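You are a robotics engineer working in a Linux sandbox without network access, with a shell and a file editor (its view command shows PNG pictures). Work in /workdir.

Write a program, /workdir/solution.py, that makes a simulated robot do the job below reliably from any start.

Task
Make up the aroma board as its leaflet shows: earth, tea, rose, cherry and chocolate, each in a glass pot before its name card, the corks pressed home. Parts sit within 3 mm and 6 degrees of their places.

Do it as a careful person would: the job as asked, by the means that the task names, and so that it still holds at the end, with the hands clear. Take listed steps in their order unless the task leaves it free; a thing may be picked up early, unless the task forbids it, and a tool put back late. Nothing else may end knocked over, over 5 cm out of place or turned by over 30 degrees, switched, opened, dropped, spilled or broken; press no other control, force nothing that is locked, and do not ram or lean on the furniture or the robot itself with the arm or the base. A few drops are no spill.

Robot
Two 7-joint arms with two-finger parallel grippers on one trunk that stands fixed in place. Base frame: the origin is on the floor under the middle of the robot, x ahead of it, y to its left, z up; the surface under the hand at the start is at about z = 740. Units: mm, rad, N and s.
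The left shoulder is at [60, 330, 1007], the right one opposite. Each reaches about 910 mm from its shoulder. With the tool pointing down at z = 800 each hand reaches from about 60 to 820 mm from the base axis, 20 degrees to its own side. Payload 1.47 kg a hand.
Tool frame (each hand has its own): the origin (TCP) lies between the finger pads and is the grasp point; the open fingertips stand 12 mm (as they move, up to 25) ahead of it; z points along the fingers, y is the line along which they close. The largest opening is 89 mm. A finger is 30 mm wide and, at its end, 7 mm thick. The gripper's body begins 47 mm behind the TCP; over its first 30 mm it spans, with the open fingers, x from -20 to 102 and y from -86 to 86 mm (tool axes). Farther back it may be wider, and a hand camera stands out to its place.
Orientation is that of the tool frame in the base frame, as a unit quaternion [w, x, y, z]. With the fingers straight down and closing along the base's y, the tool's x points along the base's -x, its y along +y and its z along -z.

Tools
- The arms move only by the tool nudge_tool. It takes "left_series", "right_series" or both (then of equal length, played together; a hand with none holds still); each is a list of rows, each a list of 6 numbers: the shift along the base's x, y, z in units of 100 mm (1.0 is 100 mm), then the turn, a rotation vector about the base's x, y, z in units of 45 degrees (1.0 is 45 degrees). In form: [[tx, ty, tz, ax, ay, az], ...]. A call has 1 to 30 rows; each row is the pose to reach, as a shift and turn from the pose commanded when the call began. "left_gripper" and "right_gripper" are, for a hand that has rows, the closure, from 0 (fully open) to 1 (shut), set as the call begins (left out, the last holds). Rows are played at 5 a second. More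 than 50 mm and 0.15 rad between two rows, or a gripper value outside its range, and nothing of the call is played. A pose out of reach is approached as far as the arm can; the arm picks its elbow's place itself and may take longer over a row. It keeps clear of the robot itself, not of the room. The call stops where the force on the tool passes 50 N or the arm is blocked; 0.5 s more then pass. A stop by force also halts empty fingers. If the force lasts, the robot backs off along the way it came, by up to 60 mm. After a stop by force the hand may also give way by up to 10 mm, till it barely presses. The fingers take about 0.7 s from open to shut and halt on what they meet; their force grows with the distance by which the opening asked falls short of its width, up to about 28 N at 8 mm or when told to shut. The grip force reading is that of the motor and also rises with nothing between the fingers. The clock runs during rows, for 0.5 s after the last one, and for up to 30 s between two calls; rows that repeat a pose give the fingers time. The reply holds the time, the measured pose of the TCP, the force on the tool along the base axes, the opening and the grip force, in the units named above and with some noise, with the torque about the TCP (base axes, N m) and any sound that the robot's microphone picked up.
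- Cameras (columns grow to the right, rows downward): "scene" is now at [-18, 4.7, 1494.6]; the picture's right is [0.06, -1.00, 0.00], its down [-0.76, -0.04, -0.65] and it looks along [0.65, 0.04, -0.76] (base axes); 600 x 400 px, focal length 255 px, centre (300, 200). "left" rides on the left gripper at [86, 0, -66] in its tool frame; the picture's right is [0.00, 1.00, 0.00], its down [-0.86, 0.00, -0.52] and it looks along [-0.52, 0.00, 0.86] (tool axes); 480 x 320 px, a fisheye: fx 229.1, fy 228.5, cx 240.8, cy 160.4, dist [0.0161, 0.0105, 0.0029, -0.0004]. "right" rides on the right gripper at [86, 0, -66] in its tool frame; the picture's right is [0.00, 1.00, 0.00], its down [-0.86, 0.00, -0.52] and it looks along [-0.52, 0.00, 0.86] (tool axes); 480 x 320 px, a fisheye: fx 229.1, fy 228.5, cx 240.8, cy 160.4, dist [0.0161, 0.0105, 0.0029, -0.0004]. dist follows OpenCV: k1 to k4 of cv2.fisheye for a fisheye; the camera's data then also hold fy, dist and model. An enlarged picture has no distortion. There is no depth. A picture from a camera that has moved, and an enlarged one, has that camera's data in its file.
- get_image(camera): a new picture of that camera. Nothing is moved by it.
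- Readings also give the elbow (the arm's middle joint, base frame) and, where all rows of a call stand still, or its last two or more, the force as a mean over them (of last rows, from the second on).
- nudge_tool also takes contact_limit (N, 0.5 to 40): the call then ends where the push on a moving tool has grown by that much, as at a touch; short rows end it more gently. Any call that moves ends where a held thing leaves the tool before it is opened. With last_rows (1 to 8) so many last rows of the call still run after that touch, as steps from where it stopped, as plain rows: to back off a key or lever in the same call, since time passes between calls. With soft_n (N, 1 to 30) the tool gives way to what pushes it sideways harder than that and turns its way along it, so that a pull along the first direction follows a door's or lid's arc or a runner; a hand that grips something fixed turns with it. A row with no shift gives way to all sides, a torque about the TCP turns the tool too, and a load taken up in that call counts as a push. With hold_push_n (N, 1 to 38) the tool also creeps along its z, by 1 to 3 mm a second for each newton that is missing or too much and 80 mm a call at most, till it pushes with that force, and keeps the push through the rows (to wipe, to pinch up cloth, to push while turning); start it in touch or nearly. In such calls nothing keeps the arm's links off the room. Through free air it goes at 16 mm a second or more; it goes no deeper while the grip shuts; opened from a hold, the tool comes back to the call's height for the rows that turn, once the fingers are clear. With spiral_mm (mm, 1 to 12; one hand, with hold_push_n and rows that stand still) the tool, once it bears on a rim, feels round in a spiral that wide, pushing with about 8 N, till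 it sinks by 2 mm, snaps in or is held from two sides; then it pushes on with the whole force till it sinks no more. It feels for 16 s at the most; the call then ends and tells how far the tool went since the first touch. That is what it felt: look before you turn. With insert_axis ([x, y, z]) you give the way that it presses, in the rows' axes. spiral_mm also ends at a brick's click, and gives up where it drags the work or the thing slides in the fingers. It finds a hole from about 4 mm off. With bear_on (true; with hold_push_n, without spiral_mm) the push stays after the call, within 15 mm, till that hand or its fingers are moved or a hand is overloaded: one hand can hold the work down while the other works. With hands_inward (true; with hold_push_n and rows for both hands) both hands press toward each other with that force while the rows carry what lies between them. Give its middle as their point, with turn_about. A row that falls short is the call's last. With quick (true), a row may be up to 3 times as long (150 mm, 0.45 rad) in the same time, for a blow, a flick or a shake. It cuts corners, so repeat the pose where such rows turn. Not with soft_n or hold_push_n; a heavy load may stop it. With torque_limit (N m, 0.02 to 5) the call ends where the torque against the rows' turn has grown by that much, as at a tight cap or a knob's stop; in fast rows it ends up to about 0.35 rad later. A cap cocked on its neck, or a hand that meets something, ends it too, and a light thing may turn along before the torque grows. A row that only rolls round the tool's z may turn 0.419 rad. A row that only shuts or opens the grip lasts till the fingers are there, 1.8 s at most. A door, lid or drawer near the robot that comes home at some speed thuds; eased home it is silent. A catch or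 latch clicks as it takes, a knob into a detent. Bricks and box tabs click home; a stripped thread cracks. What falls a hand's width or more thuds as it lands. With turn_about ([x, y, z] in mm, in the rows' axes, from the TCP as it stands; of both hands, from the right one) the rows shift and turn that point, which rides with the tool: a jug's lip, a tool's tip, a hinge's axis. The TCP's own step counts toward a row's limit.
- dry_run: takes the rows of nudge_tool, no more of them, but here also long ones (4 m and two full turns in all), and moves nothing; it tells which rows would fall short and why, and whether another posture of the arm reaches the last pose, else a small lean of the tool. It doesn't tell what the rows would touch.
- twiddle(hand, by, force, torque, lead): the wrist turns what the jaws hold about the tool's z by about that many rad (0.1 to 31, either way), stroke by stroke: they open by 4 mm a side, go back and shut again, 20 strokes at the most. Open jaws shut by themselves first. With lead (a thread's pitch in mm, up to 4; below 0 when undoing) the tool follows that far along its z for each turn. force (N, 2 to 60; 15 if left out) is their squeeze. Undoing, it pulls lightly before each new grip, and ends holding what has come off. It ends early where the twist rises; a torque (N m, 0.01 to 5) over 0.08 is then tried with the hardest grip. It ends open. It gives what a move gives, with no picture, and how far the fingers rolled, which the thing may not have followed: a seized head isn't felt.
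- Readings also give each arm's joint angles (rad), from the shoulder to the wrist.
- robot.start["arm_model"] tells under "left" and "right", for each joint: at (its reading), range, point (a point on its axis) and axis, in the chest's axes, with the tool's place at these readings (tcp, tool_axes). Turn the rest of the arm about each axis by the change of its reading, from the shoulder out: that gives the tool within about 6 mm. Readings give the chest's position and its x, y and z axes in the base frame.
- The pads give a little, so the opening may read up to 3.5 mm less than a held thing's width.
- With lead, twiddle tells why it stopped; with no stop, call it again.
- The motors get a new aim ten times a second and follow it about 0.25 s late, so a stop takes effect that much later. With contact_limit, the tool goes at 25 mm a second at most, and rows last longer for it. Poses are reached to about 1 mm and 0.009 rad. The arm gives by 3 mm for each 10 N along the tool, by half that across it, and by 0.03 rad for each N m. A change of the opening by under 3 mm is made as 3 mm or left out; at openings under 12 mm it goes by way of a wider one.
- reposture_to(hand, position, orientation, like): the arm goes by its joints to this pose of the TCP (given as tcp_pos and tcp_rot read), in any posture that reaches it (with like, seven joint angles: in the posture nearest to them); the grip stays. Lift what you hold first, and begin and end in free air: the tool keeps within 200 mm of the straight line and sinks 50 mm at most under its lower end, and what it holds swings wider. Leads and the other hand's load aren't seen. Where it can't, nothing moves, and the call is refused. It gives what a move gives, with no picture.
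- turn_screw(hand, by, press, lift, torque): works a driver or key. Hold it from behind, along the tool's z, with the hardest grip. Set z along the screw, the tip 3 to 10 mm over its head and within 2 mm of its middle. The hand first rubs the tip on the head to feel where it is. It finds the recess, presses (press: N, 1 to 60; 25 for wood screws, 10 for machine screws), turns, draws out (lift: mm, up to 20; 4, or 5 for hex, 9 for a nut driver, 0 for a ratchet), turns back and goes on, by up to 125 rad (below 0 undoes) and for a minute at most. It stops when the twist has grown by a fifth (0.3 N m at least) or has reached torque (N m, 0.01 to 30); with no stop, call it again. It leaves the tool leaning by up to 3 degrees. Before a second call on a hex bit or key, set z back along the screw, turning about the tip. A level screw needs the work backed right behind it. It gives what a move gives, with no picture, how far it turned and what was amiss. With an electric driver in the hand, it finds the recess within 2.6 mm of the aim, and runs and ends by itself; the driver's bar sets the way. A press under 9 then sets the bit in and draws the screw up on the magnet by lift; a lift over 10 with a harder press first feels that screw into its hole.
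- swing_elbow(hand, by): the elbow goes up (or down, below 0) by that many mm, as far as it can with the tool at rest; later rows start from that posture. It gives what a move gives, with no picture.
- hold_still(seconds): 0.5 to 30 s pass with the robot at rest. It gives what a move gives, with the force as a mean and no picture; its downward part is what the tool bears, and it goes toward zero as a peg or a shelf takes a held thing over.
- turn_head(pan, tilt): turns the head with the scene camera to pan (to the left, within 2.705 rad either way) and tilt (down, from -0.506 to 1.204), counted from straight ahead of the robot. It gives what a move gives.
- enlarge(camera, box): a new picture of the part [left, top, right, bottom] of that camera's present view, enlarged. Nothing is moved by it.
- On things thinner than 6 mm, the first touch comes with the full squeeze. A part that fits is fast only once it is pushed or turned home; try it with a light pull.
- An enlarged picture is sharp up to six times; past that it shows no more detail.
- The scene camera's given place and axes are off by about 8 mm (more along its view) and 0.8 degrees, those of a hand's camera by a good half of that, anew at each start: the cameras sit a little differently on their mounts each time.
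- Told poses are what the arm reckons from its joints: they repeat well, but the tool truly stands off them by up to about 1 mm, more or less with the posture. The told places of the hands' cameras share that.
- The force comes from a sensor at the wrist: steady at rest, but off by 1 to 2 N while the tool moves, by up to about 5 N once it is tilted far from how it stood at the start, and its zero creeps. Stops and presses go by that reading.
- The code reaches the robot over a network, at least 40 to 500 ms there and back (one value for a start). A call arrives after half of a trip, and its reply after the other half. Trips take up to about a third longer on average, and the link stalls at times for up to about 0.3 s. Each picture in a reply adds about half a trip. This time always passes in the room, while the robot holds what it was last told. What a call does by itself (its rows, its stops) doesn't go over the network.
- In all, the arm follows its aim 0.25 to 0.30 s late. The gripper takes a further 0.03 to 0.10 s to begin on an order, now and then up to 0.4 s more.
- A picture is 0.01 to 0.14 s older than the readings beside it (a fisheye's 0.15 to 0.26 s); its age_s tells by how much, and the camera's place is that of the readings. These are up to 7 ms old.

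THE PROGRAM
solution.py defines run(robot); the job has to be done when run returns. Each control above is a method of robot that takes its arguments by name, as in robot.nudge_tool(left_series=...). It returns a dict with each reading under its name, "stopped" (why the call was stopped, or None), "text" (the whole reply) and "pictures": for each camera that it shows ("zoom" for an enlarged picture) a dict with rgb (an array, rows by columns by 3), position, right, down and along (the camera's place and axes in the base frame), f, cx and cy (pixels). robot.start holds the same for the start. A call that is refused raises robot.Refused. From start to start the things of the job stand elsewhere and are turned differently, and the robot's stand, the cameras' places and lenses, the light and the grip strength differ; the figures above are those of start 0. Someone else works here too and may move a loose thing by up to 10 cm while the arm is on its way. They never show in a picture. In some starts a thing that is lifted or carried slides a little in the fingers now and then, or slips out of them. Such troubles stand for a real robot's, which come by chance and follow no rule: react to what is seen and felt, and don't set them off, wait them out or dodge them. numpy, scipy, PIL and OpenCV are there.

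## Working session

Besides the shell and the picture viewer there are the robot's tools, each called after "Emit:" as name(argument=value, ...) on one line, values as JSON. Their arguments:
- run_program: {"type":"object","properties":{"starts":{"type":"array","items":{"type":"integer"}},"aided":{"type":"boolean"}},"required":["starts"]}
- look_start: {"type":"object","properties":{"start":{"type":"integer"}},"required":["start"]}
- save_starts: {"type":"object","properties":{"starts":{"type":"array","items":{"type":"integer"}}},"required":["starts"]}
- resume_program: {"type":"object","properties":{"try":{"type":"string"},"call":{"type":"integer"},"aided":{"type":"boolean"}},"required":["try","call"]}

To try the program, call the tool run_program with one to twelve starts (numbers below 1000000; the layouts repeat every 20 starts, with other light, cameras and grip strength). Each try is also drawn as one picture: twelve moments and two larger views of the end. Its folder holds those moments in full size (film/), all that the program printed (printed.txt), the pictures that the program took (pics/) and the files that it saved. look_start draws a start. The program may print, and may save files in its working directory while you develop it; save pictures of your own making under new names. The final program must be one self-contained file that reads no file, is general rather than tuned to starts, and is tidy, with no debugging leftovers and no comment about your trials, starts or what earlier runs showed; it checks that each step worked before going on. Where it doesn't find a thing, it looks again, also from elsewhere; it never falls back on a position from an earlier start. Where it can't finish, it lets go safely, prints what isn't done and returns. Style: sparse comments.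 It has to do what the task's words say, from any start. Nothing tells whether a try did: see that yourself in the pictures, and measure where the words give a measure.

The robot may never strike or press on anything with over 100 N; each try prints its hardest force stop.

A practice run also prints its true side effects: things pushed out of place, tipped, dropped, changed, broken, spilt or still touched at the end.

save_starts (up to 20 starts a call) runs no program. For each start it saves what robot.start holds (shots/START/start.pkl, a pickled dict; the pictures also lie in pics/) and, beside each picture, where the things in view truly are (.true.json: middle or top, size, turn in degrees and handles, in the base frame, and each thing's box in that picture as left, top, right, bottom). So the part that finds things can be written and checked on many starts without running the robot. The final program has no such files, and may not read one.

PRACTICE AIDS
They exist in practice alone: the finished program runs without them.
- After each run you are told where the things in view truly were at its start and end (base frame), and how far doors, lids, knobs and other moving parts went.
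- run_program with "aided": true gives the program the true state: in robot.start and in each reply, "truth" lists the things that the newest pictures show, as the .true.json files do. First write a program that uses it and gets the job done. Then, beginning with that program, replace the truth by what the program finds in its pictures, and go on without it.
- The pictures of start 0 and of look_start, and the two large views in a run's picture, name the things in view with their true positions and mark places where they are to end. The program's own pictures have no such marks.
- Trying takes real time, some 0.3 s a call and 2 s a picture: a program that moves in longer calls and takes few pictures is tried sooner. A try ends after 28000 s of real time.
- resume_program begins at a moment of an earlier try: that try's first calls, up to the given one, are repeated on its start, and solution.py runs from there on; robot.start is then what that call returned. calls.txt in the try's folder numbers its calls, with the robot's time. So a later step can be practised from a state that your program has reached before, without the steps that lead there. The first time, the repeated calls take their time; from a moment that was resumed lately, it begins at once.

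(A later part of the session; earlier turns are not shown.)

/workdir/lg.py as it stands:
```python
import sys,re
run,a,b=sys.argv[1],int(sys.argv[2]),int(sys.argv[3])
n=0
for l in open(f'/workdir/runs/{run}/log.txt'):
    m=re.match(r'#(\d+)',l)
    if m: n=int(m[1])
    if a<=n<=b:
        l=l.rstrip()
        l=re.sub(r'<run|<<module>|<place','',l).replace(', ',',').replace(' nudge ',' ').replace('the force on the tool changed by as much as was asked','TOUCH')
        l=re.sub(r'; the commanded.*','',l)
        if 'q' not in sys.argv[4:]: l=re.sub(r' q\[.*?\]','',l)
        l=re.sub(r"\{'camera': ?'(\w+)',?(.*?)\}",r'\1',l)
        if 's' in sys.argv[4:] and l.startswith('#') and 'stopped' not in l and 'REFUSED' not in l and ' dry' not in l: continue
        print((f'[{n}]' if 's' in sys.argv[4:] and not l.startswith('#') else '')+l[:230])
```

Emit:
run_program(starts=[0,1,2,3,4,5,6,7,8,9,10,11], aided=true)

```text
start 0: the program ran to its end; ended at 450 s after 286 calls; force stops 0; side effects: none; picture: runs/012_start0/film.png
truly, at the start (base frame, mm): small glass pot middle [493.0, 110.0, 776.0], turned -105.0 degrees; earth clod middle [510.0, 14.0, 761.0], turned -58.0 degrees; earth name card middle [756.0, 50.0, 790.0], turned -90.0 degrees; small glass pot middle [596.0, 336.0, 776.0], turned 120.0 degrees; pressed tea ball middle [494.0, 326.0, 760.0], turned 100.0 degrees; tea name card middle [756.0, -110.0, 790.0], turned -90.0 degrees; small glass pot middle [679.0, 406.0, 776.0], turned -26.0 degrees; dried rose bud middle [517.0, -129.0, 763.0], turned 127.0 degrees; rose name card middle [756.0, 210.0, 790.0], turned -90.0 degrees; small glass pot middle [796.0, 312.0, 776.0], turned 30.0 degrees; cherry middle [416.0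, 235.0, 751.0], turned -69.0 degrees; cherry name card middle [756.0, -30.0, 790.0], turned -90.0 degrees; small glass pot middle [509.0, 407.0, 776.0], turned -73.0 degrees; chocolate praline middle [464.0, -32.0, 749.0], turned -158.0 degrees; chocolate name card middle [756.0, 130.0, 790.0], turned -90.0 degrees; wide cork stopper middle [542.0, -364.0, 752.0], turned 158.0 degrees
truly, at the end (base frame, mm): small glass pot middle [493.0, 110.0, 776.0], turned -105.0 degrees; earth clod middle [510.0, 14.0, 761.0], turned -58.0 degrees; earth name card middle [665.0, 194.0, 802.0], turned -90.0 degrees; small glass pot middle [596.0, 336.0, 776.0], turned 120.0 degrees; pressed tea ball middle [494.0, 326.0, 760.0], turned 100.0 degrees; tea name card middle [666.0, 122.0, 802.0], turned -90.0 degrees; small glass pot middle [679.0, 406.0, 776.0], turned -26.0 degrees; dried rose bud middle [517.0, -129.0, 763.0], turned 127.0 degrees; rose name card middle [665.0, 50.0, 802.0], turned -90.0 degrees; small glass pot middle [796.0, 312.0, 776.0], turned 30.0 degrees; cherry middle [416.0, 235.0, 751.0], turned -69.0 degrees; cherry name card middle [706.0, -26.0, 770.0], turned -90.0 degrees; small glass pot middle [509.0, 407.0, 776.0], turned -73.0 degrees; chocolate praline middle [464.0, -32.0, 749.0], turned -158.0 degrees; chocolate name card middle [756.0, 130.0, 790.0], turned -90.0 degrees; wide cork stopper middle [542.0, -364.0, 752.0], turned 158.0 degrees
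cherry card: stopped in row 5 (right hand): the held thing left the tool
cherry card: no card within reach
cherry card: no card within reach
cherry card: no card within reach
Not done: cherry card, chocolate card, earth pot, tea pot, rose pot, cherry pot, chocolate pot, earth aroma, tea aroma, rose aroma, cherry aroma, chocolate aroma, earth cork, tea cork, rose cork, cherry cork, chocolate cork
calls 286 t 450.1 cpu 62

start 1: the program ran to its end; ended at 927 s after 624 calls; force stops 0; side effects: none; picture: runs/012_start1/film.png
truly, at the start (base frame, mm): small glass pot middle [547.0, 238.0, 776.0], turned -78.0 degrees; earth clod middle [443.0, -188.0, 752.0], turned -111.0 degrees; earth name card middle [756.0, 0.0, 790.0], turned -90.0 degrees; small glass pot middle [535.0, 406.0, 771.0], turned 168.0 degrees; pressed tea ball middle [445.0, 25.0, 750.0], turned 97.0 degrees; tea name card middle [756.0, -160.0, 790.0], turned -90.0 degrees; small glass pot middle [770.0, 280.0, 776.0], turned 55.0 degrees; dried rose bud middle [455.0, 71.0, 753.0], turned -168.0 degrees; rose name card middle [756.0, 160.0, 790.0], turned -90.0 degrees; small glass pot middle [520.0, 308.0, 776.0], turned -98.0 degrees; cherry middle [484.0, -224.0, 761.0], turned -155.0 degrees; cherry name card middle [756.0, -80.0, 790.0], turned -90.0 degrees; small glass pot middle [751.0, 359.0, 776.0], turned -170.0 degrees; chocolate praline middle [456.0, 256.0, 749.0], turned 83.0 degrees; chocolate name card middle [756.0, 80.0, 790.0], turned -90.0 degrees; wide cork stopper middle [544.0, -286.0, 762.0], turned 22.0 degrees
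truly, at the end (base frame, mm): small glass pot middle [611.0, 146.0, 788.0], turned -78.0 degrees; earth clod middle [613.0, 146.0, 779.0], turned -56.0 degrees; earth name card middle [665.0, 144.0, 802.0], turned -90.0 degrees; small glass pot middle [610.0, -71.0, 788.0], turned 154.0 degrees; pressed tea ball middle [613.0, 73.0, 777.0], turned 163.0 degrees; tea name card middle [665.0, 72.0, 802.0], turned -90.0 degrees; small glass pot middle [611.0, -143.0, 788.0], turned 26.0 degrees; dried rose bud middle [611.0, 1.0, 780.0], turned -149.0 degrees; rose name card middle [665.0, 0.0, 802.0], turned -90.0 degrees; small glass pot middle [611.0, 73.0, 788.0], turned -116.0 degrees; cherry middle [611.0, -71.0, 778.0], turned -161.0 degrees; cherry name card middle [665.0, -72.0, 802.0], turned -90.0 degrees; small glass pot middle [611.0, 1.0, 788.0], turned 175.0 degrees; chocolate praline middle [614.0, -146.0, 779.0], turned -97.0 degrees; chocolate name card middle [665.0, -143.0, 802.0], turned -90.0 degrees; wide cork stopper middle [610.0, -71.0, 816.0], turned 26.0 degrees
earth card: the card has moved
cherry cork: stopped in row 5 (right hand): the held thing left the tool
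The aroma board is made up.
calls 624 t 926.9 cpu 47

start 2: the program ran to its end; ended at 208 s after 162 calls; force stops 0; side effects: aroma card rose is still touched; picture: runs/012_start2/film.png
truly, at the start (base frame, mm): small glass pot middle [519.0, 191.0, 776.0], turned -144.0 degrees; earth clod middle [484.0, -7.0, 761.0], turned -129.0 degrees; earth name card middle [756.0, 0.0, 790.0], turned -90.0 degrees; small glass pot middle [491.0, 336.0, 776.0], turned 62.0 degrees; pressed tea ball middle [452.0, 202.0, 750.0], turned 140.0 degrees; tea name card middle [756.0, -160.0, 790.0], turned -90.0 degrees; small glass pot middle [665.0, 262.0, 776.0], turned -116.0 degrees; dried rose bud middle [542.0, -162.0, 763.0], turned 127.0 degrees; rose name card middle [756.0, 160.0, 790.0], turned -90.0 degrees; small glass pot middle [748.0, 405.0, 771.0], turned 122.0 degrees; cherry middle [512.0, -106.0, 761.0], turned 40.0 degrees; cherry name card middle [756.0, -80.0, 790.0], turned -90.0 degrees; small glass pot middle [612.0, 340.0, 776.0], turned -65.0 degrees; chocolate praline middle [466.0, -209.0, 749.0], turned -75.0 degrees; chocolate name card middle [756.0, 80.0, 790.0], turned -90.0 degrees; wide cork stopper middle [436.0, -130.0, 752.0], turned 144.0 degrees
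truly, at the end (base frame, mm): small glass pot middle [519.0, 191.0, 776.0], turned -144.0 degrees; earth clod middle [484.0, -7.0, 761.0], turned -129.0 degrees; earth name card middle [665.0, 144.0, 802.0], turned -90.0 degrees; small glass pot middle [491.0, 336.0, 776.0], turned 62.0 degrees; pressed tea ball middle [452.0, 202.0, 750.0], turned 140.0 degrees; tea name card middle [665.0, 73.0, 802.0], turned -90.0 degrees; small glass pot middle [665.0, 262.0, 776.0], turned -116.0 degrees; dried rose bud middle [542.0, -162.0, 763.0], turned 127.0 degrees; rose name card middle [504.0, 513.0, 1028.0], turned -70.0 degrees; small glass pot middle [748.0, 405.0, 771.0], turned 122.0 degrees; cherry middle [512.0, -106.0, 761.0], turned 40.0 degrees; cherry name card middle [756.0, -80.0, 790.0], turned -90.0 degrees; small glass pot middle [612.0, 340.0, 776.0], turned -65.0 degrees; chocolate praline middle [466.0, -209.0, 749.0], turned -75.0 degrees; chocolate name card middle [756.0, 80.0, 790.0], turned -90.0 degrees; wide cork stopper middle [436.0, -130.0, 752.0], turned 144.0 degrees
rose card: the card doesn't go in
rose card: the card can't be put in as it is held
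rose card: there is no place to put the card down
rose card: the card can't be put in as it is held
Not done: rose card, cherry card, chocolate card, earth pot, tea pot, rose pot, cherry pot, chocolate pot, earth aroma, tea aroma, rose aroma, cherry aroma, chocolate aroma, earth cork, tea cork, rose cork, cherry cork, chocolate cork
calls 162 t 208.1 cpu 12

start 3: the program ran to its end; ended at 867 s after 677 calls; force stops 0; side effects: none; picture: runs/012_start3/film.png
truly, at the start (base frame, mm): small glass pot middle [462.0, 122.0, 772.0], turned -102.0 degrees; earth clod middle [547.0, -269.0, 761.0], turned 8.0 degrees; earth name card middle [756.0, 0.0, 790.0], turned -90.0 degrees; small glass pot middle [584.0, 335.0, 776.0], turned -90.0 degrees; pressed tea ball middle [520.0, 212.0, 760.0], turned -124.0 degrees; tea name card middle [756.0, -160.0, 790.0], turned -90.0 degrees; small glass pot middle [510.0, 359.0, 776.0], turned -131.0 degrees; dried rose bud middle [502.0, -314.0, 763.0], turned 117.0 degrees; rose name card middle [756.0, 160.0, 790.0], turned -90.0 degrees; small glass pot middle [658.0, 311.0, 776.0], turned 0.0 degrees; cherry middle [575.0, 259.0, 761.0], turned 88.0 degrees; cherry name card middle [756.0, -80.0, 790.0], turned -90.0 degrees; small glass pot middle [743.0, 310.0, 776.0], turned -35.0 degrees; chocolate praline middle [521.0, 286.0, 759.0], turned 30.0 degrees; chocolate name card middle [756.0, 80.0, 790.0], turned -90.0 degrees; wide cork stopper middle [463.0, -179.0, 757.0], turned -171.0 degrees
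truly, at the end (base frame, mm): small glass pot middle [610.0, -143.0, 788.0], turned -118.0 degrees; earth clod middle [610.0, 147.0, 778.0], turned 33.0 degrees; earth name card middle [665.0, 144.0, 802.0], turned -90.0 degrees; small glass pot middle [610.0, 72.0, 788.0], turned -105.0 degrees; pressed tea ball middle [607.0, 72.0, 777.0], turned -169.0 degrees; tea name card middle [665.0, 73.0, 802.0], turned -90.0 degrees; small glass pot middle [611.0, -71.0, 788.0], turned -146.0 degrees; dried rose bud middle [606.0, -1.0, 780.0], turned 122.0 degrees; rose name card middle [666.0, 1.0, 802.0], turned -90.0 degrees; small glass pot middle [610.0, 145.0, 788.0], turned -16.0 degrees; cherry middle [617.0, -70.0, 778.0], turned 149.0 degrees; cherry name card middle [664.0, -71.0, 802.0], turned -90.0 degrees; small glass pot middle [609.0, 0.0, 788.0], turned -49.0 degrees; chocolate praline middle [611.0, -142.0, 776.0], turned -5.0 degrees; chocolate name card middle [664.0, -144.0, 802.0], turned -90.0 degrees; wide cork stopper middle [440.0, 1.0, 752.0], turned -172.0 degrees
cherry cork: the right hand fell short
cherry cork: the pot for cherry is not in its place
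cherry cork: the left hand fell short
Not done: cherry cork, chocolate cork
calls 677 t 866.9 cpu 44

start 4: the program ran to its end; ended at 858 s after 609 calls; force stops 0; side effects: none; picture: runs/012_start4/film.png
truly, at the start (base frame, mm): small glass pot middle [446.0, 188.0, 766.0], turned -12.0 degrees; earth clod middle [516.0, 66.0, 761.0], turned 19.0 degrees; earth name card middle [756.0, 50.0, 790.0], turned -90.0 degrees; small glass pot middle [642.0, 419.0, 776.0], turned 160.0 degrees; pressed tea ball middle [531.0, 301.0, 760.0], turned -105.0 degrees; tea name card middle [756.0, -110.0, 790.0], turned -90.0 degrees; small glass pot middle [802.0, 359.0, 776.0], turned 155.0 degrees; dried rose bud middle [545.0, -120.0, 763.0], turned -37.0 degrees; rose name card middle [756.0, 210.0, 790.0], turned -90.0 degrees; small glass pot middle [650.0, 280.0, 776.0], turned -21.0 degrees; cherry middle [526.0, 144.0, 761.0], turned -44.0 degrees; cherry name card middle [756.0, -30.0, 790.0], turned -90.0 degrees; small glass pot middle [714.0, 450.0, 772.0], turned -13.0 degrees; chocolate praline middle [460.0, 340.0, 751.0], turned -93.0 degrees; chocolate name card middle [756.0, 130.0, 790.0], turned -90.0 degrees; wide cork stopper middle [472.0, -100.0, 760.0], turned 165.0 degrees
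truly, at the end (base frame, mm): small glass pot middle [611.0, 50.0, 788.0], turned -41.0 degrees; earth clod middle [611.0, 197.0, 778.0], turned 20.0 degrees; earth name card middle [665.0, 195.0, 802.0], turned -90.0 degrees; small glass pot middle [611.0, 195.0, 788.0], turned 160.0 degrees; pressed tea ball middle [612.0, 123.0, 777.0], turned -132.0 degrees; tea name card middle [665.0, 122.0, 802.0], turned -90.0 degrees; small glass pot middle [611.0, 123.0, 788.0], turned 155.0 degrees; dried rose bud middle [616.0, 50.0, 780.0], turned -40.0 degrees; rose name card middle [667.0, 51.0, 802.0], turned -90.0 degrees; small glass pot middle [611.0, -21.0, 788.0], turned -35.0 degrees; cherry middle [605.0, -25.0, 778.0], turned -47.0 degrees; cherry name card middle [665.0, -21.0, 802.0], turned -90.0 degrees; small glass pot middle [610.0, -93.0, 788.0], turned -85.0 degrees; chocolate praline middle [609.0, -88.0, 776.0], turned -76.0 degrees; chocolate name card middle [666.0, -94.0, 802.0], turned -90.0 degrees; wide cork stopper middle [610.0, -93.0, 816.0], turned 167.0 degrees
The aroma board is made up.
calls 609 t 858.4 cpu 46

start 5: the program ran to its end; ended at 1104 s after 628 calls; force stops 0; side effects: none; picture: runs/012_start5/film.png
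truly, at the start (base frame, mm): small glass pot middle [450.0, 262.0, 766.0], turned -13.0 degrees; earth clod middle [501.0, -94.0, 761.0], turned 136.0 degrees; earth name card middle [756.0, 0.0, 790.0], turned -90.0 degrees; small glass pot middle [490.0, 367.0, 776.0], turned 92.0 degrees; pressed tea ball middle [444.0, -110.0, 750.0], turned 7.0 degrees; tea name card middle [756.0, -160.0, 790.0], turned -90.0 degrees; small glass pot middle [613.0, 270.0, 776.0], turned 100.0 degrees; dried rose bud middle [483.0, 135.0, 763.0], turned 156.0 degrees; rose name card middle [756.0, 160.0, 790.0], turned -90.0 degrees; small glass pot middle [671.0, 384.0, 776.0], turned 157.0 degrees; cherry middle [515.0, 192.0, 761.0], turned -30.0 degrees; cherry name card middle [756.0, -80.0, 790.0], turned -90.0 degrees; small glass pot middle [764.0, 288.0, 776.0], turned 20.0 degrees; chocolate praline middle [455.0, -38.0, 749.0], turned -154.0 degrees; chocolate name card middle [756.0, 80.0, 790.0], turned -90.0 degrees; wide cork stopper middle [470.0, -232.0, 759.0], turned 83.0 degrees
truly, at the end (base frame, mm): small glass pot middle [611.0, -143.0, 788.0], turned -57.0 degrees; earth clod middle [610.0, 147.0, 778.0], turned 130.0 degrees; earth name card middle [665.0, 144.0, 802.0], turned -90.0 degrees; small glass pot middle [611.0, 0.0, 788.0], turned 82.0 degrees; pressed tea ball middle [608.0, 78.0, 777.0], turned 17.0 degrees; tea name card middle [665.0, 73.0, 802.0], turned -90.0 degrees; small glass pot middle [611.0, 145.0, 788.0], turned 87.0 degrees; dried rose bud middle [615.0, 6.0, 782.0], turned 138.0 degrees; rose name card middle [666.0, 0.0, 802.0], turned -90.0 degrees; small glass pot middle [611.0, 73.0, 788.0], turned 137.0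 degrees; cherry middle [607.0, -65.0, 778.0], turned 15.0 degrees; cherry name card middle [665.0, -72.0, 802.0], turned -90.0 degrees; small glass pot middle [611.0, -72.0, 788.0], turned 4.0 degrees; chocolate praline middle [613.0, -143.0, 776.0], turned -113.0 degrees; chocolate name card middle [665.0, -143.0, 802.0], turned -90.0 degrees; wide cork stopper middle [611.0, 145.0, 816.0], turned 92.0 degrees
rose pot: stopped in row 2 (left hand): the held thing left the tool
chocolate cork: the right hand can't take the cork there
chocolate cork: the right hand can't take the cork there
chocolate cork: the cork isn't where it was
chocolate cork: the right hand can't take the cork there
Not done: chocolate cork
calls 628 t 1103.5 cpu 57

start 6: the program ran to its end; ended at 464 s after 338 calls; force stops 0; side effects: none; picture: runs/012_start6/film.png
truly, at the start (base frame, mm): small glass pot middle [518.0, 145.0, 776.0], turned 52.0 degrees; earth clod middle [456.0, -142.0, 751.0], turned 139.0 degrees; earth name card middle [756.0, 50.0, 790.0], turned -90.0 degrees; small glass pot middle [643.0, 358.0, 776.0], turned -110.0 degrees; pressed tea ball middle [435.0, 166.0, 750.0], turned -150.0 degrees; tea name card middle [756.0, -110.0, 790.0], turned -90.0 degrees; small glass pot middle [629.0, 279.0, 776.0], turned -22.0 degrees; dried rose bud middle [523.0, 53.0, 763.0], turned -167.0 degrees; rose name card middle [756.0, 210.0, 790.0], turned -90.0 degrees; small glass pot middle [520.0, 455.0, 771.0], turned -168.0 degrees; cherry middle [461.0, 6.0, 751.0], turned -109.0 degrees; cherry name card middle [756.0, -30.0, 790.0], turned -90.0 degrees; small glass pot middle [758.0, 284.0, 776.0], turned 105.0 degrees; chocolate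 praline middle [466.0, -238.0, 749.0], turned -71.0 degrees; chocolate name card middle [756.0, 130.0, 790.0], turned -90.0 degrees; wide cork stopper middle [579.0, -194.0, 762.0], turned 25.0 degrees
truly, at the end (base frame, mm): small glass pot middle [518.0, 145.0, 776.0], turned 52.0 degrees; earth clod middle [456.0, -142.0, 751.0], turned 139.0 degrees; earth name card middle [667.0, 193.0, 802.0], turned -90.0 degrees; small glass pot middle [643.0, 358.0, 776.0], turned -110.0 degrees; pressed tea ball middle [435.0, 166.0, 750.0], turned -150.0 degrees; tea name card middle [665.0, 121.0, 802.0], turned -90.0 degrees; small glass pot middle [629.0, 279.0, 776.0], turned -22.0 degrees; dried rose bud middle [523.0, 53.0, 763.0], turned -167.0 degrees; rose name card middle [672.0, 49.0, 780.0], turned -90.0 degrees; small glass pot middle [520.0, 455.0, 771.0], turned -168.0 degrees; cherry middle [461.0, 6.0, 751.0], turned -109.0 degrees; cherry name card middle [756.0, -30.0, 790.0], turned -90.0 degrees; small glass pot middle [758.0, 284.0, 776.0], turned 105.0 degrees; chocolate praline middle [466.0, -238.0, 749.0], turned -71.0 degrees; chocolate name card middle [756.0, 130.0, 790.0], turned -90.0 degrees; wide cork stopper middle [579.0, -194.0, 762.0], turned 25.0 degrees
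rose card: the card doesn't go in
rose card: the card is not seated
rose card: no card within reach
rose card: no card within reach
Not done: rose card, cherry card, chocolate card, earth pot, tea pot, rose pot, cherry pot, chocolate pot, earth aroma, tea aroma, rose aroma, cherry aroma, chocolate aroma, earth cork, tea cork, rose cork, cherry cork, chocolate cork
calls 338 t 464.3 cpu 47

start 7: the program ran to its end; ended at 947 s after 632 calls; force stops 0; side effects: none; picture: runs/012_start7/film.png
truly, at the start (base frame, mm): small glass pot middle [486.0, 365.0, 776.0], turned 11.0 degrees; earth clod middle [435.0, -78.0, 751.0], turned 21.0 degrees; earth name card middle [756.0, 100.0, 790.0], turned -90.0 degrees; small glass pot middle [779.0, 354.0, 776.0], turned 164.0 degrees; pressed tea ball middle [494.0, 281.0, 760.0], turned 113.0 degrees; tea name card middle [756.0, -60.0, 790.0], turned -90.0 degrees; small glass pot middle [678.0, 414.0, 776.0], turned 83.0 degrees; dried rose bud middle [486.0, 217.0, 763.0], turned 147.0 degrees; rose name card middle [756.0, 260.0, 790.0], turned -90.0 degrees; small glass pot middle [654.0, 504.0, 771.0], turned -10.0 degrees; cherry middle [544.0, 13.0, 761.0], turned -161.0 degrees; cherry name card middle [756.0, 20.0, 790.0], turned -90.0 degrees; small glass pot middle [754.0, 429.0, 776.0], turned -42.0 degrees; chocolate praline middle [430.0, 242.0, 749.0], turned -85.0 degrees; chocolate name card middle [756.0, 180.0, 790.0], turned -90.0 degrees; wide cork stopper middle [440.0, -14.0, 752.0], turned 16.0 degrees
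truly, at the end (base frame, mm): small glass pot middle [611.0, 28.0, 788.0], turned -4.0 degrees; earth clod middle [611.0, 245.0, 778.0], turned 77.0 degrees; earth name card middle [666.0, 243.0, 802.0], turned -90.0 degrees; small glass pot middle [611.0, -43.0, 788.0], turned 149.0 degrees; pressed tea ball middle [608.0, 168.0, 777.0], turned 128.0 degrees; tea name card middle [665.0, 172.0, 802.0], turned -90.0 degrees; small glass pot middle [611.0, 245.0, 788.0], turned 82.0 degrees; dried rose bud middle [617.0, 99.0, 780.0], turned 124.0 degrees; rose name card middle [665.0, 100.0, 802.0], turned -90.0 degrees; small glass pot middle [611.0, 172.0, 788.0], turned -54.0 degrees; cherry middle [610.0, 21.0, 779.0], turned -162.0 degrees; cherry name card middle [666.0, 28.0, 802.0], turned -90.0 degrees; small glass pot middle [611.0, 101.0, 788.0], turned -53.0 degrees; chocolate praline middle [607.0, -41.0, 777.0], turned -113.0 degrees; chocolate name card middle [667.0, -45.0, 802.0], turned -90.0 degrees; wide cork stopper middle [611.0, 245.0, 816.0], turned 75.0 degrees
rose pot: the pot has moved
earth cork: stopped in row 6 (left hand): the held thing left the tool
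The aroma board is made up.
calls 632 t 947.2 cpu 50

start 8: the program ran to its end; ended at 913 s after 608 calls; force stops 0; side effects: none; picture: runs/012_start8/film.png
truly, at the start (base frame, mm): small glass pot middle [444.0, 203.0, 766.0], turned 43.0 degrees; earth clod middle [428.0, -30.0, 751.0], turned 108.0 degrees; earth name card middle [756.0, 100.0, 790.0], turned -90.0 degrees; small glass pot middle [584.0, 435.0, 776.0], turned -90.0 degrees; pressed tea ball middle [521.0, 79.0, 760.0], turned -147.0 degrees; tea name card middle [756.0, -60.0, 790.0], turned -90.0 degrees; small glass pot middle [488.0, 406.0, 776.0], turned 72.0 degrees; dried rose bud middle [455.0, -30.0, 751.0], turned -90.0 degrees; rose name card middle [756.0, 260.0, 790.0], turned -90.0 degrees; small glass pot middle [675.0, 506.0, 771.0], turned 138.0 degrees; cherry middle [443.0, 99.0, 751.0], turned 55.0 degrees; cherry name card middle [756.0, 20.0, 790.0], turned -90.0 degrees; small glass pot middle [765.0, 452.0, 776.0], turned 22.0 degrees; chocolate praline middle [444.0, -132.0, 749.0], turned -58.0 degrees; chocolate name card middle [756.0, 180.0, 790.0], turned -90.0 degrees; wide cork stopper middle [519.0, 149.0, 762.0], turned 12.0 degrees
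truly, at the end (base frame, mm): small glass pot middle [612.0, -43.0, 788.0], turned 11.0 degrees; earth clod middle [610.0, 244.0, 778.0], turned 110.0 degrees; earth name card middle [665.0, 244.0, 802.0], turned -90.0 degrees; small glass pot middle [611.0, 245.0, 788.0], turned -105.0 degrees; pressed tea ball middle [614.0, 171.0, 777.0], turned -133.0 degrees; tea name card middle [665.0, 173.0, 802.0], turned -89.0 degrees; small glass pot middle [611.0, 172.0, 788.0], turned 74.0 degrees; dried rose bud middle [615.0, 102.0, 778.0], turned -105.0 degrees; rose name card middle [665.0, 101.0, 802.0], turned -90.0 degrees; small glass pot middle [611.0, 28.0, 788.0], turned 94.0 degrees; cherry middle [616.0, 27.0, 778.0], turned 103.0 degrees; cherry name card middle [665.0, 28.0, 802.0], turned -90.0 degrees; small glass pot middle [611.0, 101.0, 788.0], turned -8.0 degrees; chocolate praline middle [612.0, -39.0, 779.0], turned 90.0 degrees; chocolate name card middle [665.0, -44.0, 802.0], turned -90.0 degrees; wide cork stopper middle [611.0, 245.0, 816.0], turned 27.0 degrees
tea pot: the pot has moved
The aroma board is made up.
calls 608 t 912.7 cpu 45

start 9: the program ran to its end; ended at 994 s after 721 calls; force stops 0; side effects: none; picture: runs/012_start9/film.png
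truly, at the start (base frame, mm): small glass pot middle [496.0, 0.0, 776.0], turned 23.0 degrees; earth clod middle [533.0, -99.0, 761.0], turned -136.0 degrees; earth name card middle [756.0, -200.0, 790.0], turned -90.0 degrees; small glass pot middle [749.0, 134.0, 776.0], turned 36.0 degrees; pressed tea ball middle [484.0, -113.0, 760.0], turned -100.0 degrees; tea name card middle [756.0, -360.0, 790.0], turned -90.0 degrees; small glass pot middle [667.0, 38.0, 776.0], turned -165.0 degrees; dried rose bud middle [438.0, -115.0, 753.0], turned 55.0 degrees; rose name card middle [756.0, -40.0, 790.0], turned -90.0 degrees; small glass pot middle [510.0, 183.0, 776.0], turned 180.0 degrees; cherry middle [480.0, -453.0, 761.0], turned 97.0 degrees; cherry name card middle [756.0, -280.0, 790.0], turned -90.0 degrees; small glass pot middle [767.0, 47.0, 776.0], turned 128.0 degrees; chocolate praline middle [492.0, -539.0, 759.0], turned -130.0 degrees; chocolate name card middle [756.0, -120.0, 790.0], turned -90.0 degrees; wide cork stopper middle [430.0, -175.0, 752.0], turned -88.0 degrees
truly, at the end (base frame, mm): small glass pot middle [610.0, -126.0, 788.0], turned 8.0 degrees; earth clod middle [611.0, -56.0, 778.0], turned -133.0 degrees; earth name card middle [667.0, -56.0, 802.0], turned -91.0 degrees; small glass pot middle [611.0, -55.0, 788.0], turned 36.0 degrees; pressed tea ball middle [606.0, -125.0, 777.0], turned -89.0 degrees; tea name card middle [664.0, -128.0, 802.0], turned -91.0 degrees; small glass pot middle [609.0, -271.0, 788.0], turned 149.0 degrees; dried rose bud middle [608.0, -206.0, 782.0], turned 9.0 degrees; rose name card middle [663.0, -200.0, 802.0], turned -91.0 degrees; small glass pot middle [610.0, -200.0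, 788.0], turned 126.0 degrees; cherry middle [605.0, -277.0, 778.0], turned 152.0 degrees; cherry name card middle [663.0, -272.0, 802.0], turned -90.0 degrees; small glass pot middle [607.0, -344.0, 788.0], turned 100.0 degrees; chocolate praline middle [611.0, -338.0, 776.0], turned -94.0 degrees; chocolate name card middle [662.0, -343.0, 802.0], turned -90.0 degrees; wide cork stopper middle [611.0, -55.0, 816.0], turned -59.0 degrees
chocolate card: the card doesn't go in
cherry aroma: the right hand can't take the aroma there
chocolate aroma: the aroma isn't where it was
chocolate aroma: the aroma isn't where it was
chocolate aroma: the aroma isn't where it was
The aroma board is made up.
calls 721 t 993.9 cpu 54

start 10: the program ran to its end; ended at 436 s after 294 calls; force stops 0; side effects: aroma pot is still touched; picture: runs/012_start10/film.png
truly, at the start (base frame, mm): small glass pot middle [516.0, 142.0, 776.0], turned -9.0 degrees; earth clod middle [508.0, -218.0, 761.0], turned 8.0 degrees; earth name card middle [756.0, 0.0, 790.0], turned -90.0 degrees; small glass pot middle [603.0, 403.0, 771.0], turned 54.0 degrees; pressed tea ball middle [447.0, 107.0, 750.0], turned 31.0 degrees; tea name card middle [756.0, -160.0, 790.0], turned -90.0 degrees; small glass pot middle [487.0, 364.0, 776.0], turned 173.0 degrees; dried rose bud middle [431.0, -5.0, 753.0], turned 89.0 degrees; rose name card middle [756.0, 160.0, 790.0], turned -90.0 degrees; small glass pot middle [734.0, 352.0, 776.0], turned -78.0 degrees; cherry middle [504.0, -170.0, 761.0], turned 100.0 degrees; cherry name card middle [756.0, -80.0, 790.0], turned -90.0 degrees; small glass pot middle [755.0, 232.0, 776.0], turned -119.0 degrees; chocolate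 praline middle [485.0, -3.0, 759.0], turned -127.0 degrees; chocolate name card middle [756.0, 80.0, 790.0], turned -90.0 degrees; wide cork stopper middle [503.0, -372.0, 762.0], turned 109.0 degrees
truly, at the end (base frame, mm): small glass pot middle [516.0, 142.0, 776.0], turned -9.0 degrees; earth clod middle [508.0, -218.0, 761.0], turned 8.0 degrees; earth name card middle [665.0, 144.0, 802.0], turned -90.0 degrees; small glass pot middle [603.0, 403.0, 771.0], turned 54.0 degrees; pressed tea ball middle [447.0, 107.0, 750.0], turned 31.0 degrees; tea name card middle [665.0, 72.0, 802.0], turned -90.0 degrees; small glass pot middle [487.0, 364.0, 776.0], turned 173.0 degrees; dried rose bud middle [431.0, -5.0, 753.0], turned 89.0 degrees; rose name card middle [666.0, 1.0, 802.0], turned -90.0 degrees; small glass pot middle [514.0, 519.0, 1037.0], turned -43.0 degrees; cherry middle [504.0, -170.0, 761.0], turned 100.0 degrees; cherry name card middle [665.0, -72.0, 802.0], turned -90.0 degrees; small glass pot middle [755.0, 232.0, 776.0], turned -119.0 degrees; chocolate praline middle [485.0, -3.0, 759.0], turned -127.0 degrees; chocolate name card middle [665.0, -144.0, 802.0], turned -90.0 degrees; wide cork stopper middle [503.0, -372.0, 762.0], turned 109.0 degrees
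earth card: the left hand can't take the card there
rose card: the card doesn't go in
earth pot: stopped in row 5 (left hand): the force on the tool changed by as much as was asked
earth pot: stopped in row 5 (left hand): the force on the tool changed by as much as was asked
earth pot: stopped in row 5 (left hand): the force on the tool changed by as much as was asked
Not done: earth pot, tea pot, rose pot, cherry pot, chocolate pot, earth aroma, tea aroma, rose aroma, cherry aroma, chocolate aroma, earth cork, tea cork, rose cork, cherry cork, chocolate cork
calls 294 t 435.4 cpu 28

start 11: the program ran to its end; ended at 314 s after 219 calls; force stops 0; side effects: none; picture: runs/012_start11/film.png
truly, at the start (base frame, mm): small glass pot middle [454.0, 256.0, 770.0], turned -156.0 degrees; earth clod middle [538.0, -190.0, 761.0], turned 132.0 degrees; earth name card middle [756.0, 0.0, 790.0], turned -90.0 degrees; small glass pot middle [487.0, 357.0, 776.0], turned 66.0 degrees; pressed tea ball middle [574.0, 277.0, 760.0], turned -122.0 degrees; tea name card middle [756.0, -160.0, 790.0], turned -90.0 degrees; small glass pot middle [574.0, 356.0, 776.0], turned 96.0 degrees; dried rose bud middle [461.0, -230.0, 753.0], turned 94.0 degrees; rose name card middle [756.0, 160.0, 790.0], turned -90.0 degrees; small glass pot middle [661.0, 384.0, 776.0], turned -180.0 degrees; cherry middle [460.0, 52.0, 751.0], turned -18.0 degrees; cherry name card middle [756.0, -80.0, 790.0], turned -90.0 degrees; small glass pot middle [746.0, 298.0, 776.0], turned -154.0 degrees; chocolate praline middle [458.0, 155.0, 749.0], turned -37.0 degrees; chocolate name card middle [756.0, 80.0, 790.0], turned -90.0 degrees; wide cork stopper middle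 [485.0, -295.0, 762.0], turned 127.0 degrees
truly, at the end (base frame, mm): small glass pot middle [454.0, 256.0, 770.0], turned -156.0 degrees; earth clod middle [538.0, -190.0, 761.0], turned 132.0 degrees; earth name card middle [647.0, 150.0, 780.0], turned -102.0 degrees; small glass pot middle [487.0, 357.0, 776.0], turned 66.0 degrees; pressed tea ball middle [574.0, 277.0, 760.0], turned -122.0 degrees; tea name card middle [756.0, -160.0, 790.0], turned -90.0 degrees; small glass pot middle [574.0, 356.0, 776.0], turned 96.0 degrees; dried rose bud middle [461.0, -230.0, 753.0], turned 94.0 degrees; rose name card middle [756.0, 160.0, 790.0], turned -90.0 degrees; small glass pot middle [661.0, 384.0, 776.0], turned -180.0 degrees; cherry middle [460.0, 52.0, 751.0], turned -18.0 degrees; cherry name card middle [756.0, -80.0, 790.0], turned -90.0 degrees; small glass pot middle [746.0, 298.0, 776.0], turned -154.0 degrees; chocolate praline middle [458.0, 155.0, 749.0], turned -37.0 degrees; chocolate name card middle [756.0, 80.0, 790.0], turned -90.0 degrees; wide cork stopper middle [485.0, -295.0, 762.0], turned 127.0 degrees
earth card: stopped in row 3 (left hand): the force on the tool changed by as much as was asked
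earth card: the card doesn't go in
earth card: there is no place to put the card down
earth card: the card is not seated
Not done: earth card, tea card, rose card, cherry card, chocolate card, earth pot, tea pot, rose pot, cherry pot, chocolate pot, earth aroma, tea aroma, rose aroma, cherry aroma, chocolate aroma, earth cork, tea cork, rose cork, cherry cork, chocolate cork
calls 219 t 313.4 cpu 11
```

```bash
cd /workdir && python lg.py 012_start2 95 162 | cut -c1-210
```

```text
#95 t128.2 r set_opening<let_go<deliver [665.5,72.4,838.6] e[0.2,0.1,0.1] F[0.0,0.1,-0.3] w58.0/0.0
#96 t129.4 r move<let_go<deliver [665.0,72.1,878.8] e[-0.3,-0.2,0.3] F[0.1,0.2,-0.3] w58.0/0.1
#97 pic right look<inspect
  * inspect card:tea@[666.7,75.0,801.3] rot[0.0,0.3,0.3] s0.97 q0.00 off[1.0,0.3,0.4] TRUE d[1.7,2.0,-0.7] tilt0 yaw-90.0
  * choose ==== card 2 card:rose@[752.7,159.7,787.9] rot[-0.2,-0.0,-1.1] s0.89 q0.86 left cost3.4 aside=False
#98 t131.2 r rise<park<travel<spot [665.6,72.0,970.4] e[0.3,-0.3,0.4] F[0.2,0.2,-0.4] w58.0/0.1
#99 t133.3 r repos reposture<park<travel<spot [519.8,-520.7,1060.3] e[-0.2,-0.7,0.3] F[0.1,0.2,-0.3] w58.0/0.0
#101 t137.5 l move<travel<spot [639.3,160.4,870.8] e[-0.1,0.7,-0.3] F[0.8,-0.2,-0.4] w88.8/0.0
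#102 pic left look<spot<fetch
  * spot card:rose@[756.2,159.7,789.6] rot[-0.0,0.4,0.3] s1.00 q1.01 TRUE d[0.2,-0.3,-0.4] tilt0 yaw-90.0
#103 t140.6 l rise<travel<fetch [639.3,159.6,979.8] e[-0.1,-0.1,-0.2] F[0.6,0.2,-0.2] w88.8/0.0
#104 t143.2 l repos reposture<travel<fetch [756.6,159.1,980.0] e[-0.1,-0.7,0.0] F[0.4,0.1,-0.4] w88.8/0.0
#105 t144.7 l move<travel<fetch [756.0,159.0,884.6] e[-0.7,-0.8,-0.7] F[0.4,0.0,-0.2] w76.0/0.1
#106 pic left look<confirm<fetch
  * confirm card:rose@[757.3,159.6,789.3] rot[-0.0,0.2,0.5] s1.00 q1.01 TRUE d[1.3,-0.4,-0.7] tilt0 yaw-90.0
#107 t145.9 l move<fetch [757.9,159.2,864.7] e[0.2,-0.4,-0.3] F[0.2,0.0,-0.2] w64.0/0.0
#108 t148.5 l feel<fetch [757.9,159.8,827.0] e[0.2,0.2,-0.0] F[0.4,0.2,-0.6] w64.0/0.0
#109 t149.9 l set_opening<grip<fetch [758.1,159.7,827.1] e[0.4,0.1,0.1] F[0.1,-0.1,-0.4] w50.0/18.5
#110 t151.6 l move<fetch [757.4,158.9,846.9] e[-0.3,-0.7,-0.1] F[0.3,0.0,-0.6] w50.0/18.1
  * fetch cost3.1 width50.0 head0 load card:rose@[-19.4,-0.0,32.4] rot[173.9,-0.0,46.6] s1.00 q1.01
#112 t152.9 l move<travel<deliver [757.7,159.1,871.7] e[0.0,-0.5,0.0] F[0.1,0.2,-0.4] w50.0/18.2
#113 t154.1 l move<travel<deliver [713.0,159.4,871.5] e[0.2,-0.3,-0.2] F[0.3,-0.1,-0.2] w50.0/18.1
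#114 t156.3 l move<travel<deliver [712.7,2.2,871.0] e[0.3,-0.4,-0.7] F[0.3,-0.2,-0.1] w50.0/18.7
#115 t157.5 l move<travel<deliver [666.0,2.5,873.0] e[-0.2,-0.2,0.3] F[0.4,0.0,-0.2] w50.0/18.3
#116 pic left look<deliver
  * check_load card:rose@[-15.7,1.0,29.8] rot[-173.3,-0.2,-48.5] s0.92 q1.01 TRUE d[3.4,-0.5,3.4] tilt1 yaw-91.0
  * find_seat [666.1,-2.3,801.4] board@[611.1,-2.4,777.4] rot[-0.0,-0.0,0.1] s0.80 q0.00
#117 t158.9 l move<hover<insert<deliver [663.8,-1.5,872.2] e[-0.2,-0.3,-0.5] F[0.5,0.1,-0.6] w50.0/18.7
#118 pic left look<hover<insert<deliver
  * check_load card:rose@[-15.6,1.3,29.7] rot[-173.3,0.5,-48.5] s0.93 q1.01 TRUE d[3.0,-0.8,2.7] tilt2 yaw-90.0
#119 t160.6 l move<settle<insert<deliver [663.6,-1.1,854.9] e[-0.4,-0.1,0.0] F[0.3,0.2,-0.3] w50.0/18.7
#120 t161.6 l feel<insert<deliver [663.6,-1.2,854.9] e[-0.4,-0.2,25.0] F[0.3,0.1,0.2] w50.0/18.3 stopped in row 2 (left hand): TOUCH
#121 t162.6 l move<settle<insert<deliver [663.7,-0.1,855.0] e[-0.3,-0.1,0.1] F[0.3,-0.2,0.0] w50.0/18.4
#122 t163.6 l feel<insert<deliver [663.7,-0.2,854.9] e[-0.3,-0.2,25.0] F[0.3,0.2,0.0] w50.0/18.1 stopped in row 2 (left hand): TOUCH
#123 t164.7 l move<settle<insert<deliver [663.7,-2.4,854.9] e[-0.3,-0.4,0.0] F[0.2,0.1,-0.2] w50.0/18.4
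#124 t165.8 l feel<insert<deliver [663.8,-2.1,854.8] e[-0.2,-0.1,24.9] F[0.4,0.0,0.0] w50.0/17.9 stopped in row 3 (left hand): TOUCH
#125 t166.8 l move<settle<insert<deliver [665.1,-1.0,854.7] e[0.1,-0.0,-0.2] F[0.2,0.0,-0.3] w50.0/18.4
#126 t167.9 l feel<insert<deliver [665.1,-0.9,854.8] e[0.1,0.1,24.9] F[0.2,0.1,-0.1] w50.0/18.2 stopped in row 2 (left hand): TOUCH
#127 t168.9 l move<settle<insert<deliver [662.9,-1.3,854.8] e[-0.1,-0.3,-0.1] F[0.2,0.1,0.0] w50.0/18.4
#128 t169.9 l feel<insert<deliver [663.0,-1.4,854.8] e[0.0,-0.4,24.9] F[0.1,0.1,0.1] w50.0/18.3 stopped in row 2 (left hand): TOUCH
#129 t170.9 l move<settle<insert<deliver [664.9,-0.2,854.5] e[-0.1,-0.2,-0.4] F[0.3,0.1,0.1] w50.0/18.2
#130 t172.0 l feel<insert<deliver [664.8,-0.3,854.5] e[-0.2,-0.3,24.6] F[-0.2,0.0,0.1] w50.0/18.1 stopped in row 2 (left hand): TOUCH
#131 t173.0 l move<settle<insert<deliver [663.1,-2.8,854.5] e[0.1,-0.8,-0.4] F[0.2,-0.1,-0.3] w50.0/18.2
#132 t174.0 l move<settle<insert<deliver [663.2,-1.5,854.5] e[0.3,-0.1,-0.4] F[0.1,0.3,-0.4] w50.0/18.2
#133 t175.0 l feel<insert<deliver [663.3,-1.6,854.5] e[0.4,-0.2,24.6] F[0.4,0.1,-0.3] w50.0/18.1 stopped in row 2 (left hand): TOUCH
#134 t176.0 l move<settle<insert<deliver [665.2,-2.2,854.7] e[0.2,-0.2,-0.2] F[0.4,0.4,0.2] w50.0/18.0
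#135 t177.1 l feel<insert<deliver [665.1,-2.2,854.7] e[0.1,-0.2,24.8] F[0.4,0.5,0.1] w50.0/18.1 stopped in row 2 (left hand): TOUCH
#136 t178.1 l move<settle<insert<deliver [662.8,-0.4,854.7] e[-0.2,-0.4,-0.2] F[0.5,0.0,0.0] w50.0/18.2
#137 t179.1 l feel<insert<deliver [662.9,-0.5,854.7] e[-0.1,-0.5,24.8] F[0.6,0.0,-0.1] w50.0/18.4 stopped in row 2 (left hand): TOUCH
#138 t180.1 l rise<hover<insert<deliver [663.0,-0.4,858.5] e[0.0,-0.4,-0.4] F[0.3,0.4,-0.1] w50.0/18.7
#139 t181.1 l move<hover<insert<deliver [664.1,-1.2,858.5] e[0.1,-0.2,-0.4] F[0.3,0.1,-0.2] w50.0/18.4
#140 pic left look<hover<insert<deliver
  * check_load card:rose@[-16.3,1.3,29.5] rot[172.1,-0.1,52.4] s0.93 q1.01 TRUE d[3.5,-0.5,2.8] tilt1 yaw-91.0
#141 t182.3 l move<settle<insert<deliver [663.2,0.7,855.3] e[-0.0,-0.2,0.3] F[0.2,0.0,-0.3] w50.0/18.5
#142 t184.3 l feel<insert<deliver [663.9,0.3,838.8] e[0.7,-0.6,8.8] F[1.1,0.4,0.5] w50.0/18.6 stopped in row 7 (left hand): TOUCH
#143 t185.4 l feel<insert<deliver [664.2,0.3,838.8] e[1.0,-0.6,11.8] F[1.0,0.3,0.6] w50.0/18.2 stopped in row 3 (left hand): TOUCH
#144 t186.4 l rise<insert<deliver [662.7,0.6,854.9] e[-0.5,-0.3,-0.1] F[0.4,-0.1,-0.1] w50.0/18.0
#145 t187.4 l move<settle<insert<deliver [663.4,-3.5,855.2] e[0.2,-0.4,0.2] F[0.2,0.3,-0.5] w50.0/18.7
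#146 t188.4 l feel<insert<deliver [663.4,-3.5,854.7] e[0.2,-0.4,24.7] F[0.3,0.2,-0.1] w50.0/18.1 stopped in row 3 (left hand): TOUCH
#147 t189.4 l move<settle<insert<deliver [665.4,-1.2,854.6] e[0.2,-0.1,-0.4] F[0.3,0.1,0.0] w50.0/17.9
#148 t190.5 l feel<insert<deliver [665.3,-1.2,854.6] e[0.1,-0.1,24.6] F[0.2,0.0,0.1] w50.0/18.8 stopped in row 3 (left hand): TOUCH
#149 t192.3 l move<settle<insert<deliver [661.0,-1.3,854.5] e[-0.2,-0.2,-0.5] F[0.2,-0.2,0.0] w50.0/18.1
#150 t193.4 l feel<insert<deliver [660.9,-0.8,854.5] e[-0.3,0.3,24.5] F[-0.2,0.1,0.7] w50.0/17.8 stopped in row 3 (left hand): TOUCH
#151 t194.5 l move<settle<insert<deliver [665.3,1.4,855.2] e[0.1,0.5,0.2] F[0.2,0.1,-0.7] w50.0/18.5
#152 t195.6 l feel<insert<deliver [665.1,0.8,854.4] e[-0.1,-0.1,24.4] F[-0.1,0.0,-0.1] w50.0/18.4 stopped in row 2 (left hand): TOUCH
#153 t196.6 l move<settle<insert<deliver [661.3,-2.3,855.2] e[0.1,0.8,0.2] F[0.2,-0.1,-0.4] w50.0/17.9
#154 t197.6 l move<settle<insert<deliver [661.5,-3.4,855.4] e[0.4,0.2,0.4] F[0.2,0.1,-0.5] w50.0/18.2
#155 t198.7 l feel<insert<deliver [661.5,-3.6,854.5] e[0.4,0.0,24.5] F[0.1,0.3,0.0] w50.0/18.1 stopped in row 2 (left hand): TOUCH
#156 t199.6 l move<settle<insert<deliver [665.0,-2.9,855.2] e[-0.2,0.2,0.2] F[0.1,-0.3,-0.2] w50.0/18.3
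#157 t200.7 l feel<insert<deliver [665.0,-2.6,854.3] e[-0.2,0.5,24.3] F[-0.2,0.0,0.0] w50.0/18.5 stopped in row 2 (left hand): TOUCH
#158 t201.7 l move<settle<insert<deliver [661.5,1.3,854.5] e[0.3,0.4,-0.5] F[0.2,0.0,-0.1] w50.0/17.8
#159 t202.8 l feel<insert<deliver [661.5,1.2,854.5] e[0.3,0.3,24.5] F[0.0,0.4,0.1] w50.0/18.6 stopped in row 2 (left hand): TOUCH
!! rose card: the card doesn't go in
#160 t204.0 l rise<recover [661.3,1.0,887.4] e[0.1,0.1,0.0] F[0.3,0.0,-0.3] w50.0/17.9
!! rose card: the card can't be put in as it is held
!! rose card: there is no place to put the card down
!! rose card: the card can't be put in as it is held
#161 t205.4 l rise<park [661.4,1.4,970.5] e[0.2,0.5,0.5] F[0.5,0.1,-0.3] w50.0/18.1
#162 t208.1 l repos reposture<park [520.8,519.4,1060.0] e[0.8,-0.6,0.0] F[0.3,-0.2,-0.1] w50.0/18.6
!! Not done: rose card,cherry card,chocolate card,earth pot,tea pot,rose pot,cherry pot,chocolate pot,earth aroma,tea aroma,rose aroma,cherry aroma,chocolate aroma,earth cork,tea cork,rose cork,cherry cork,choc
```

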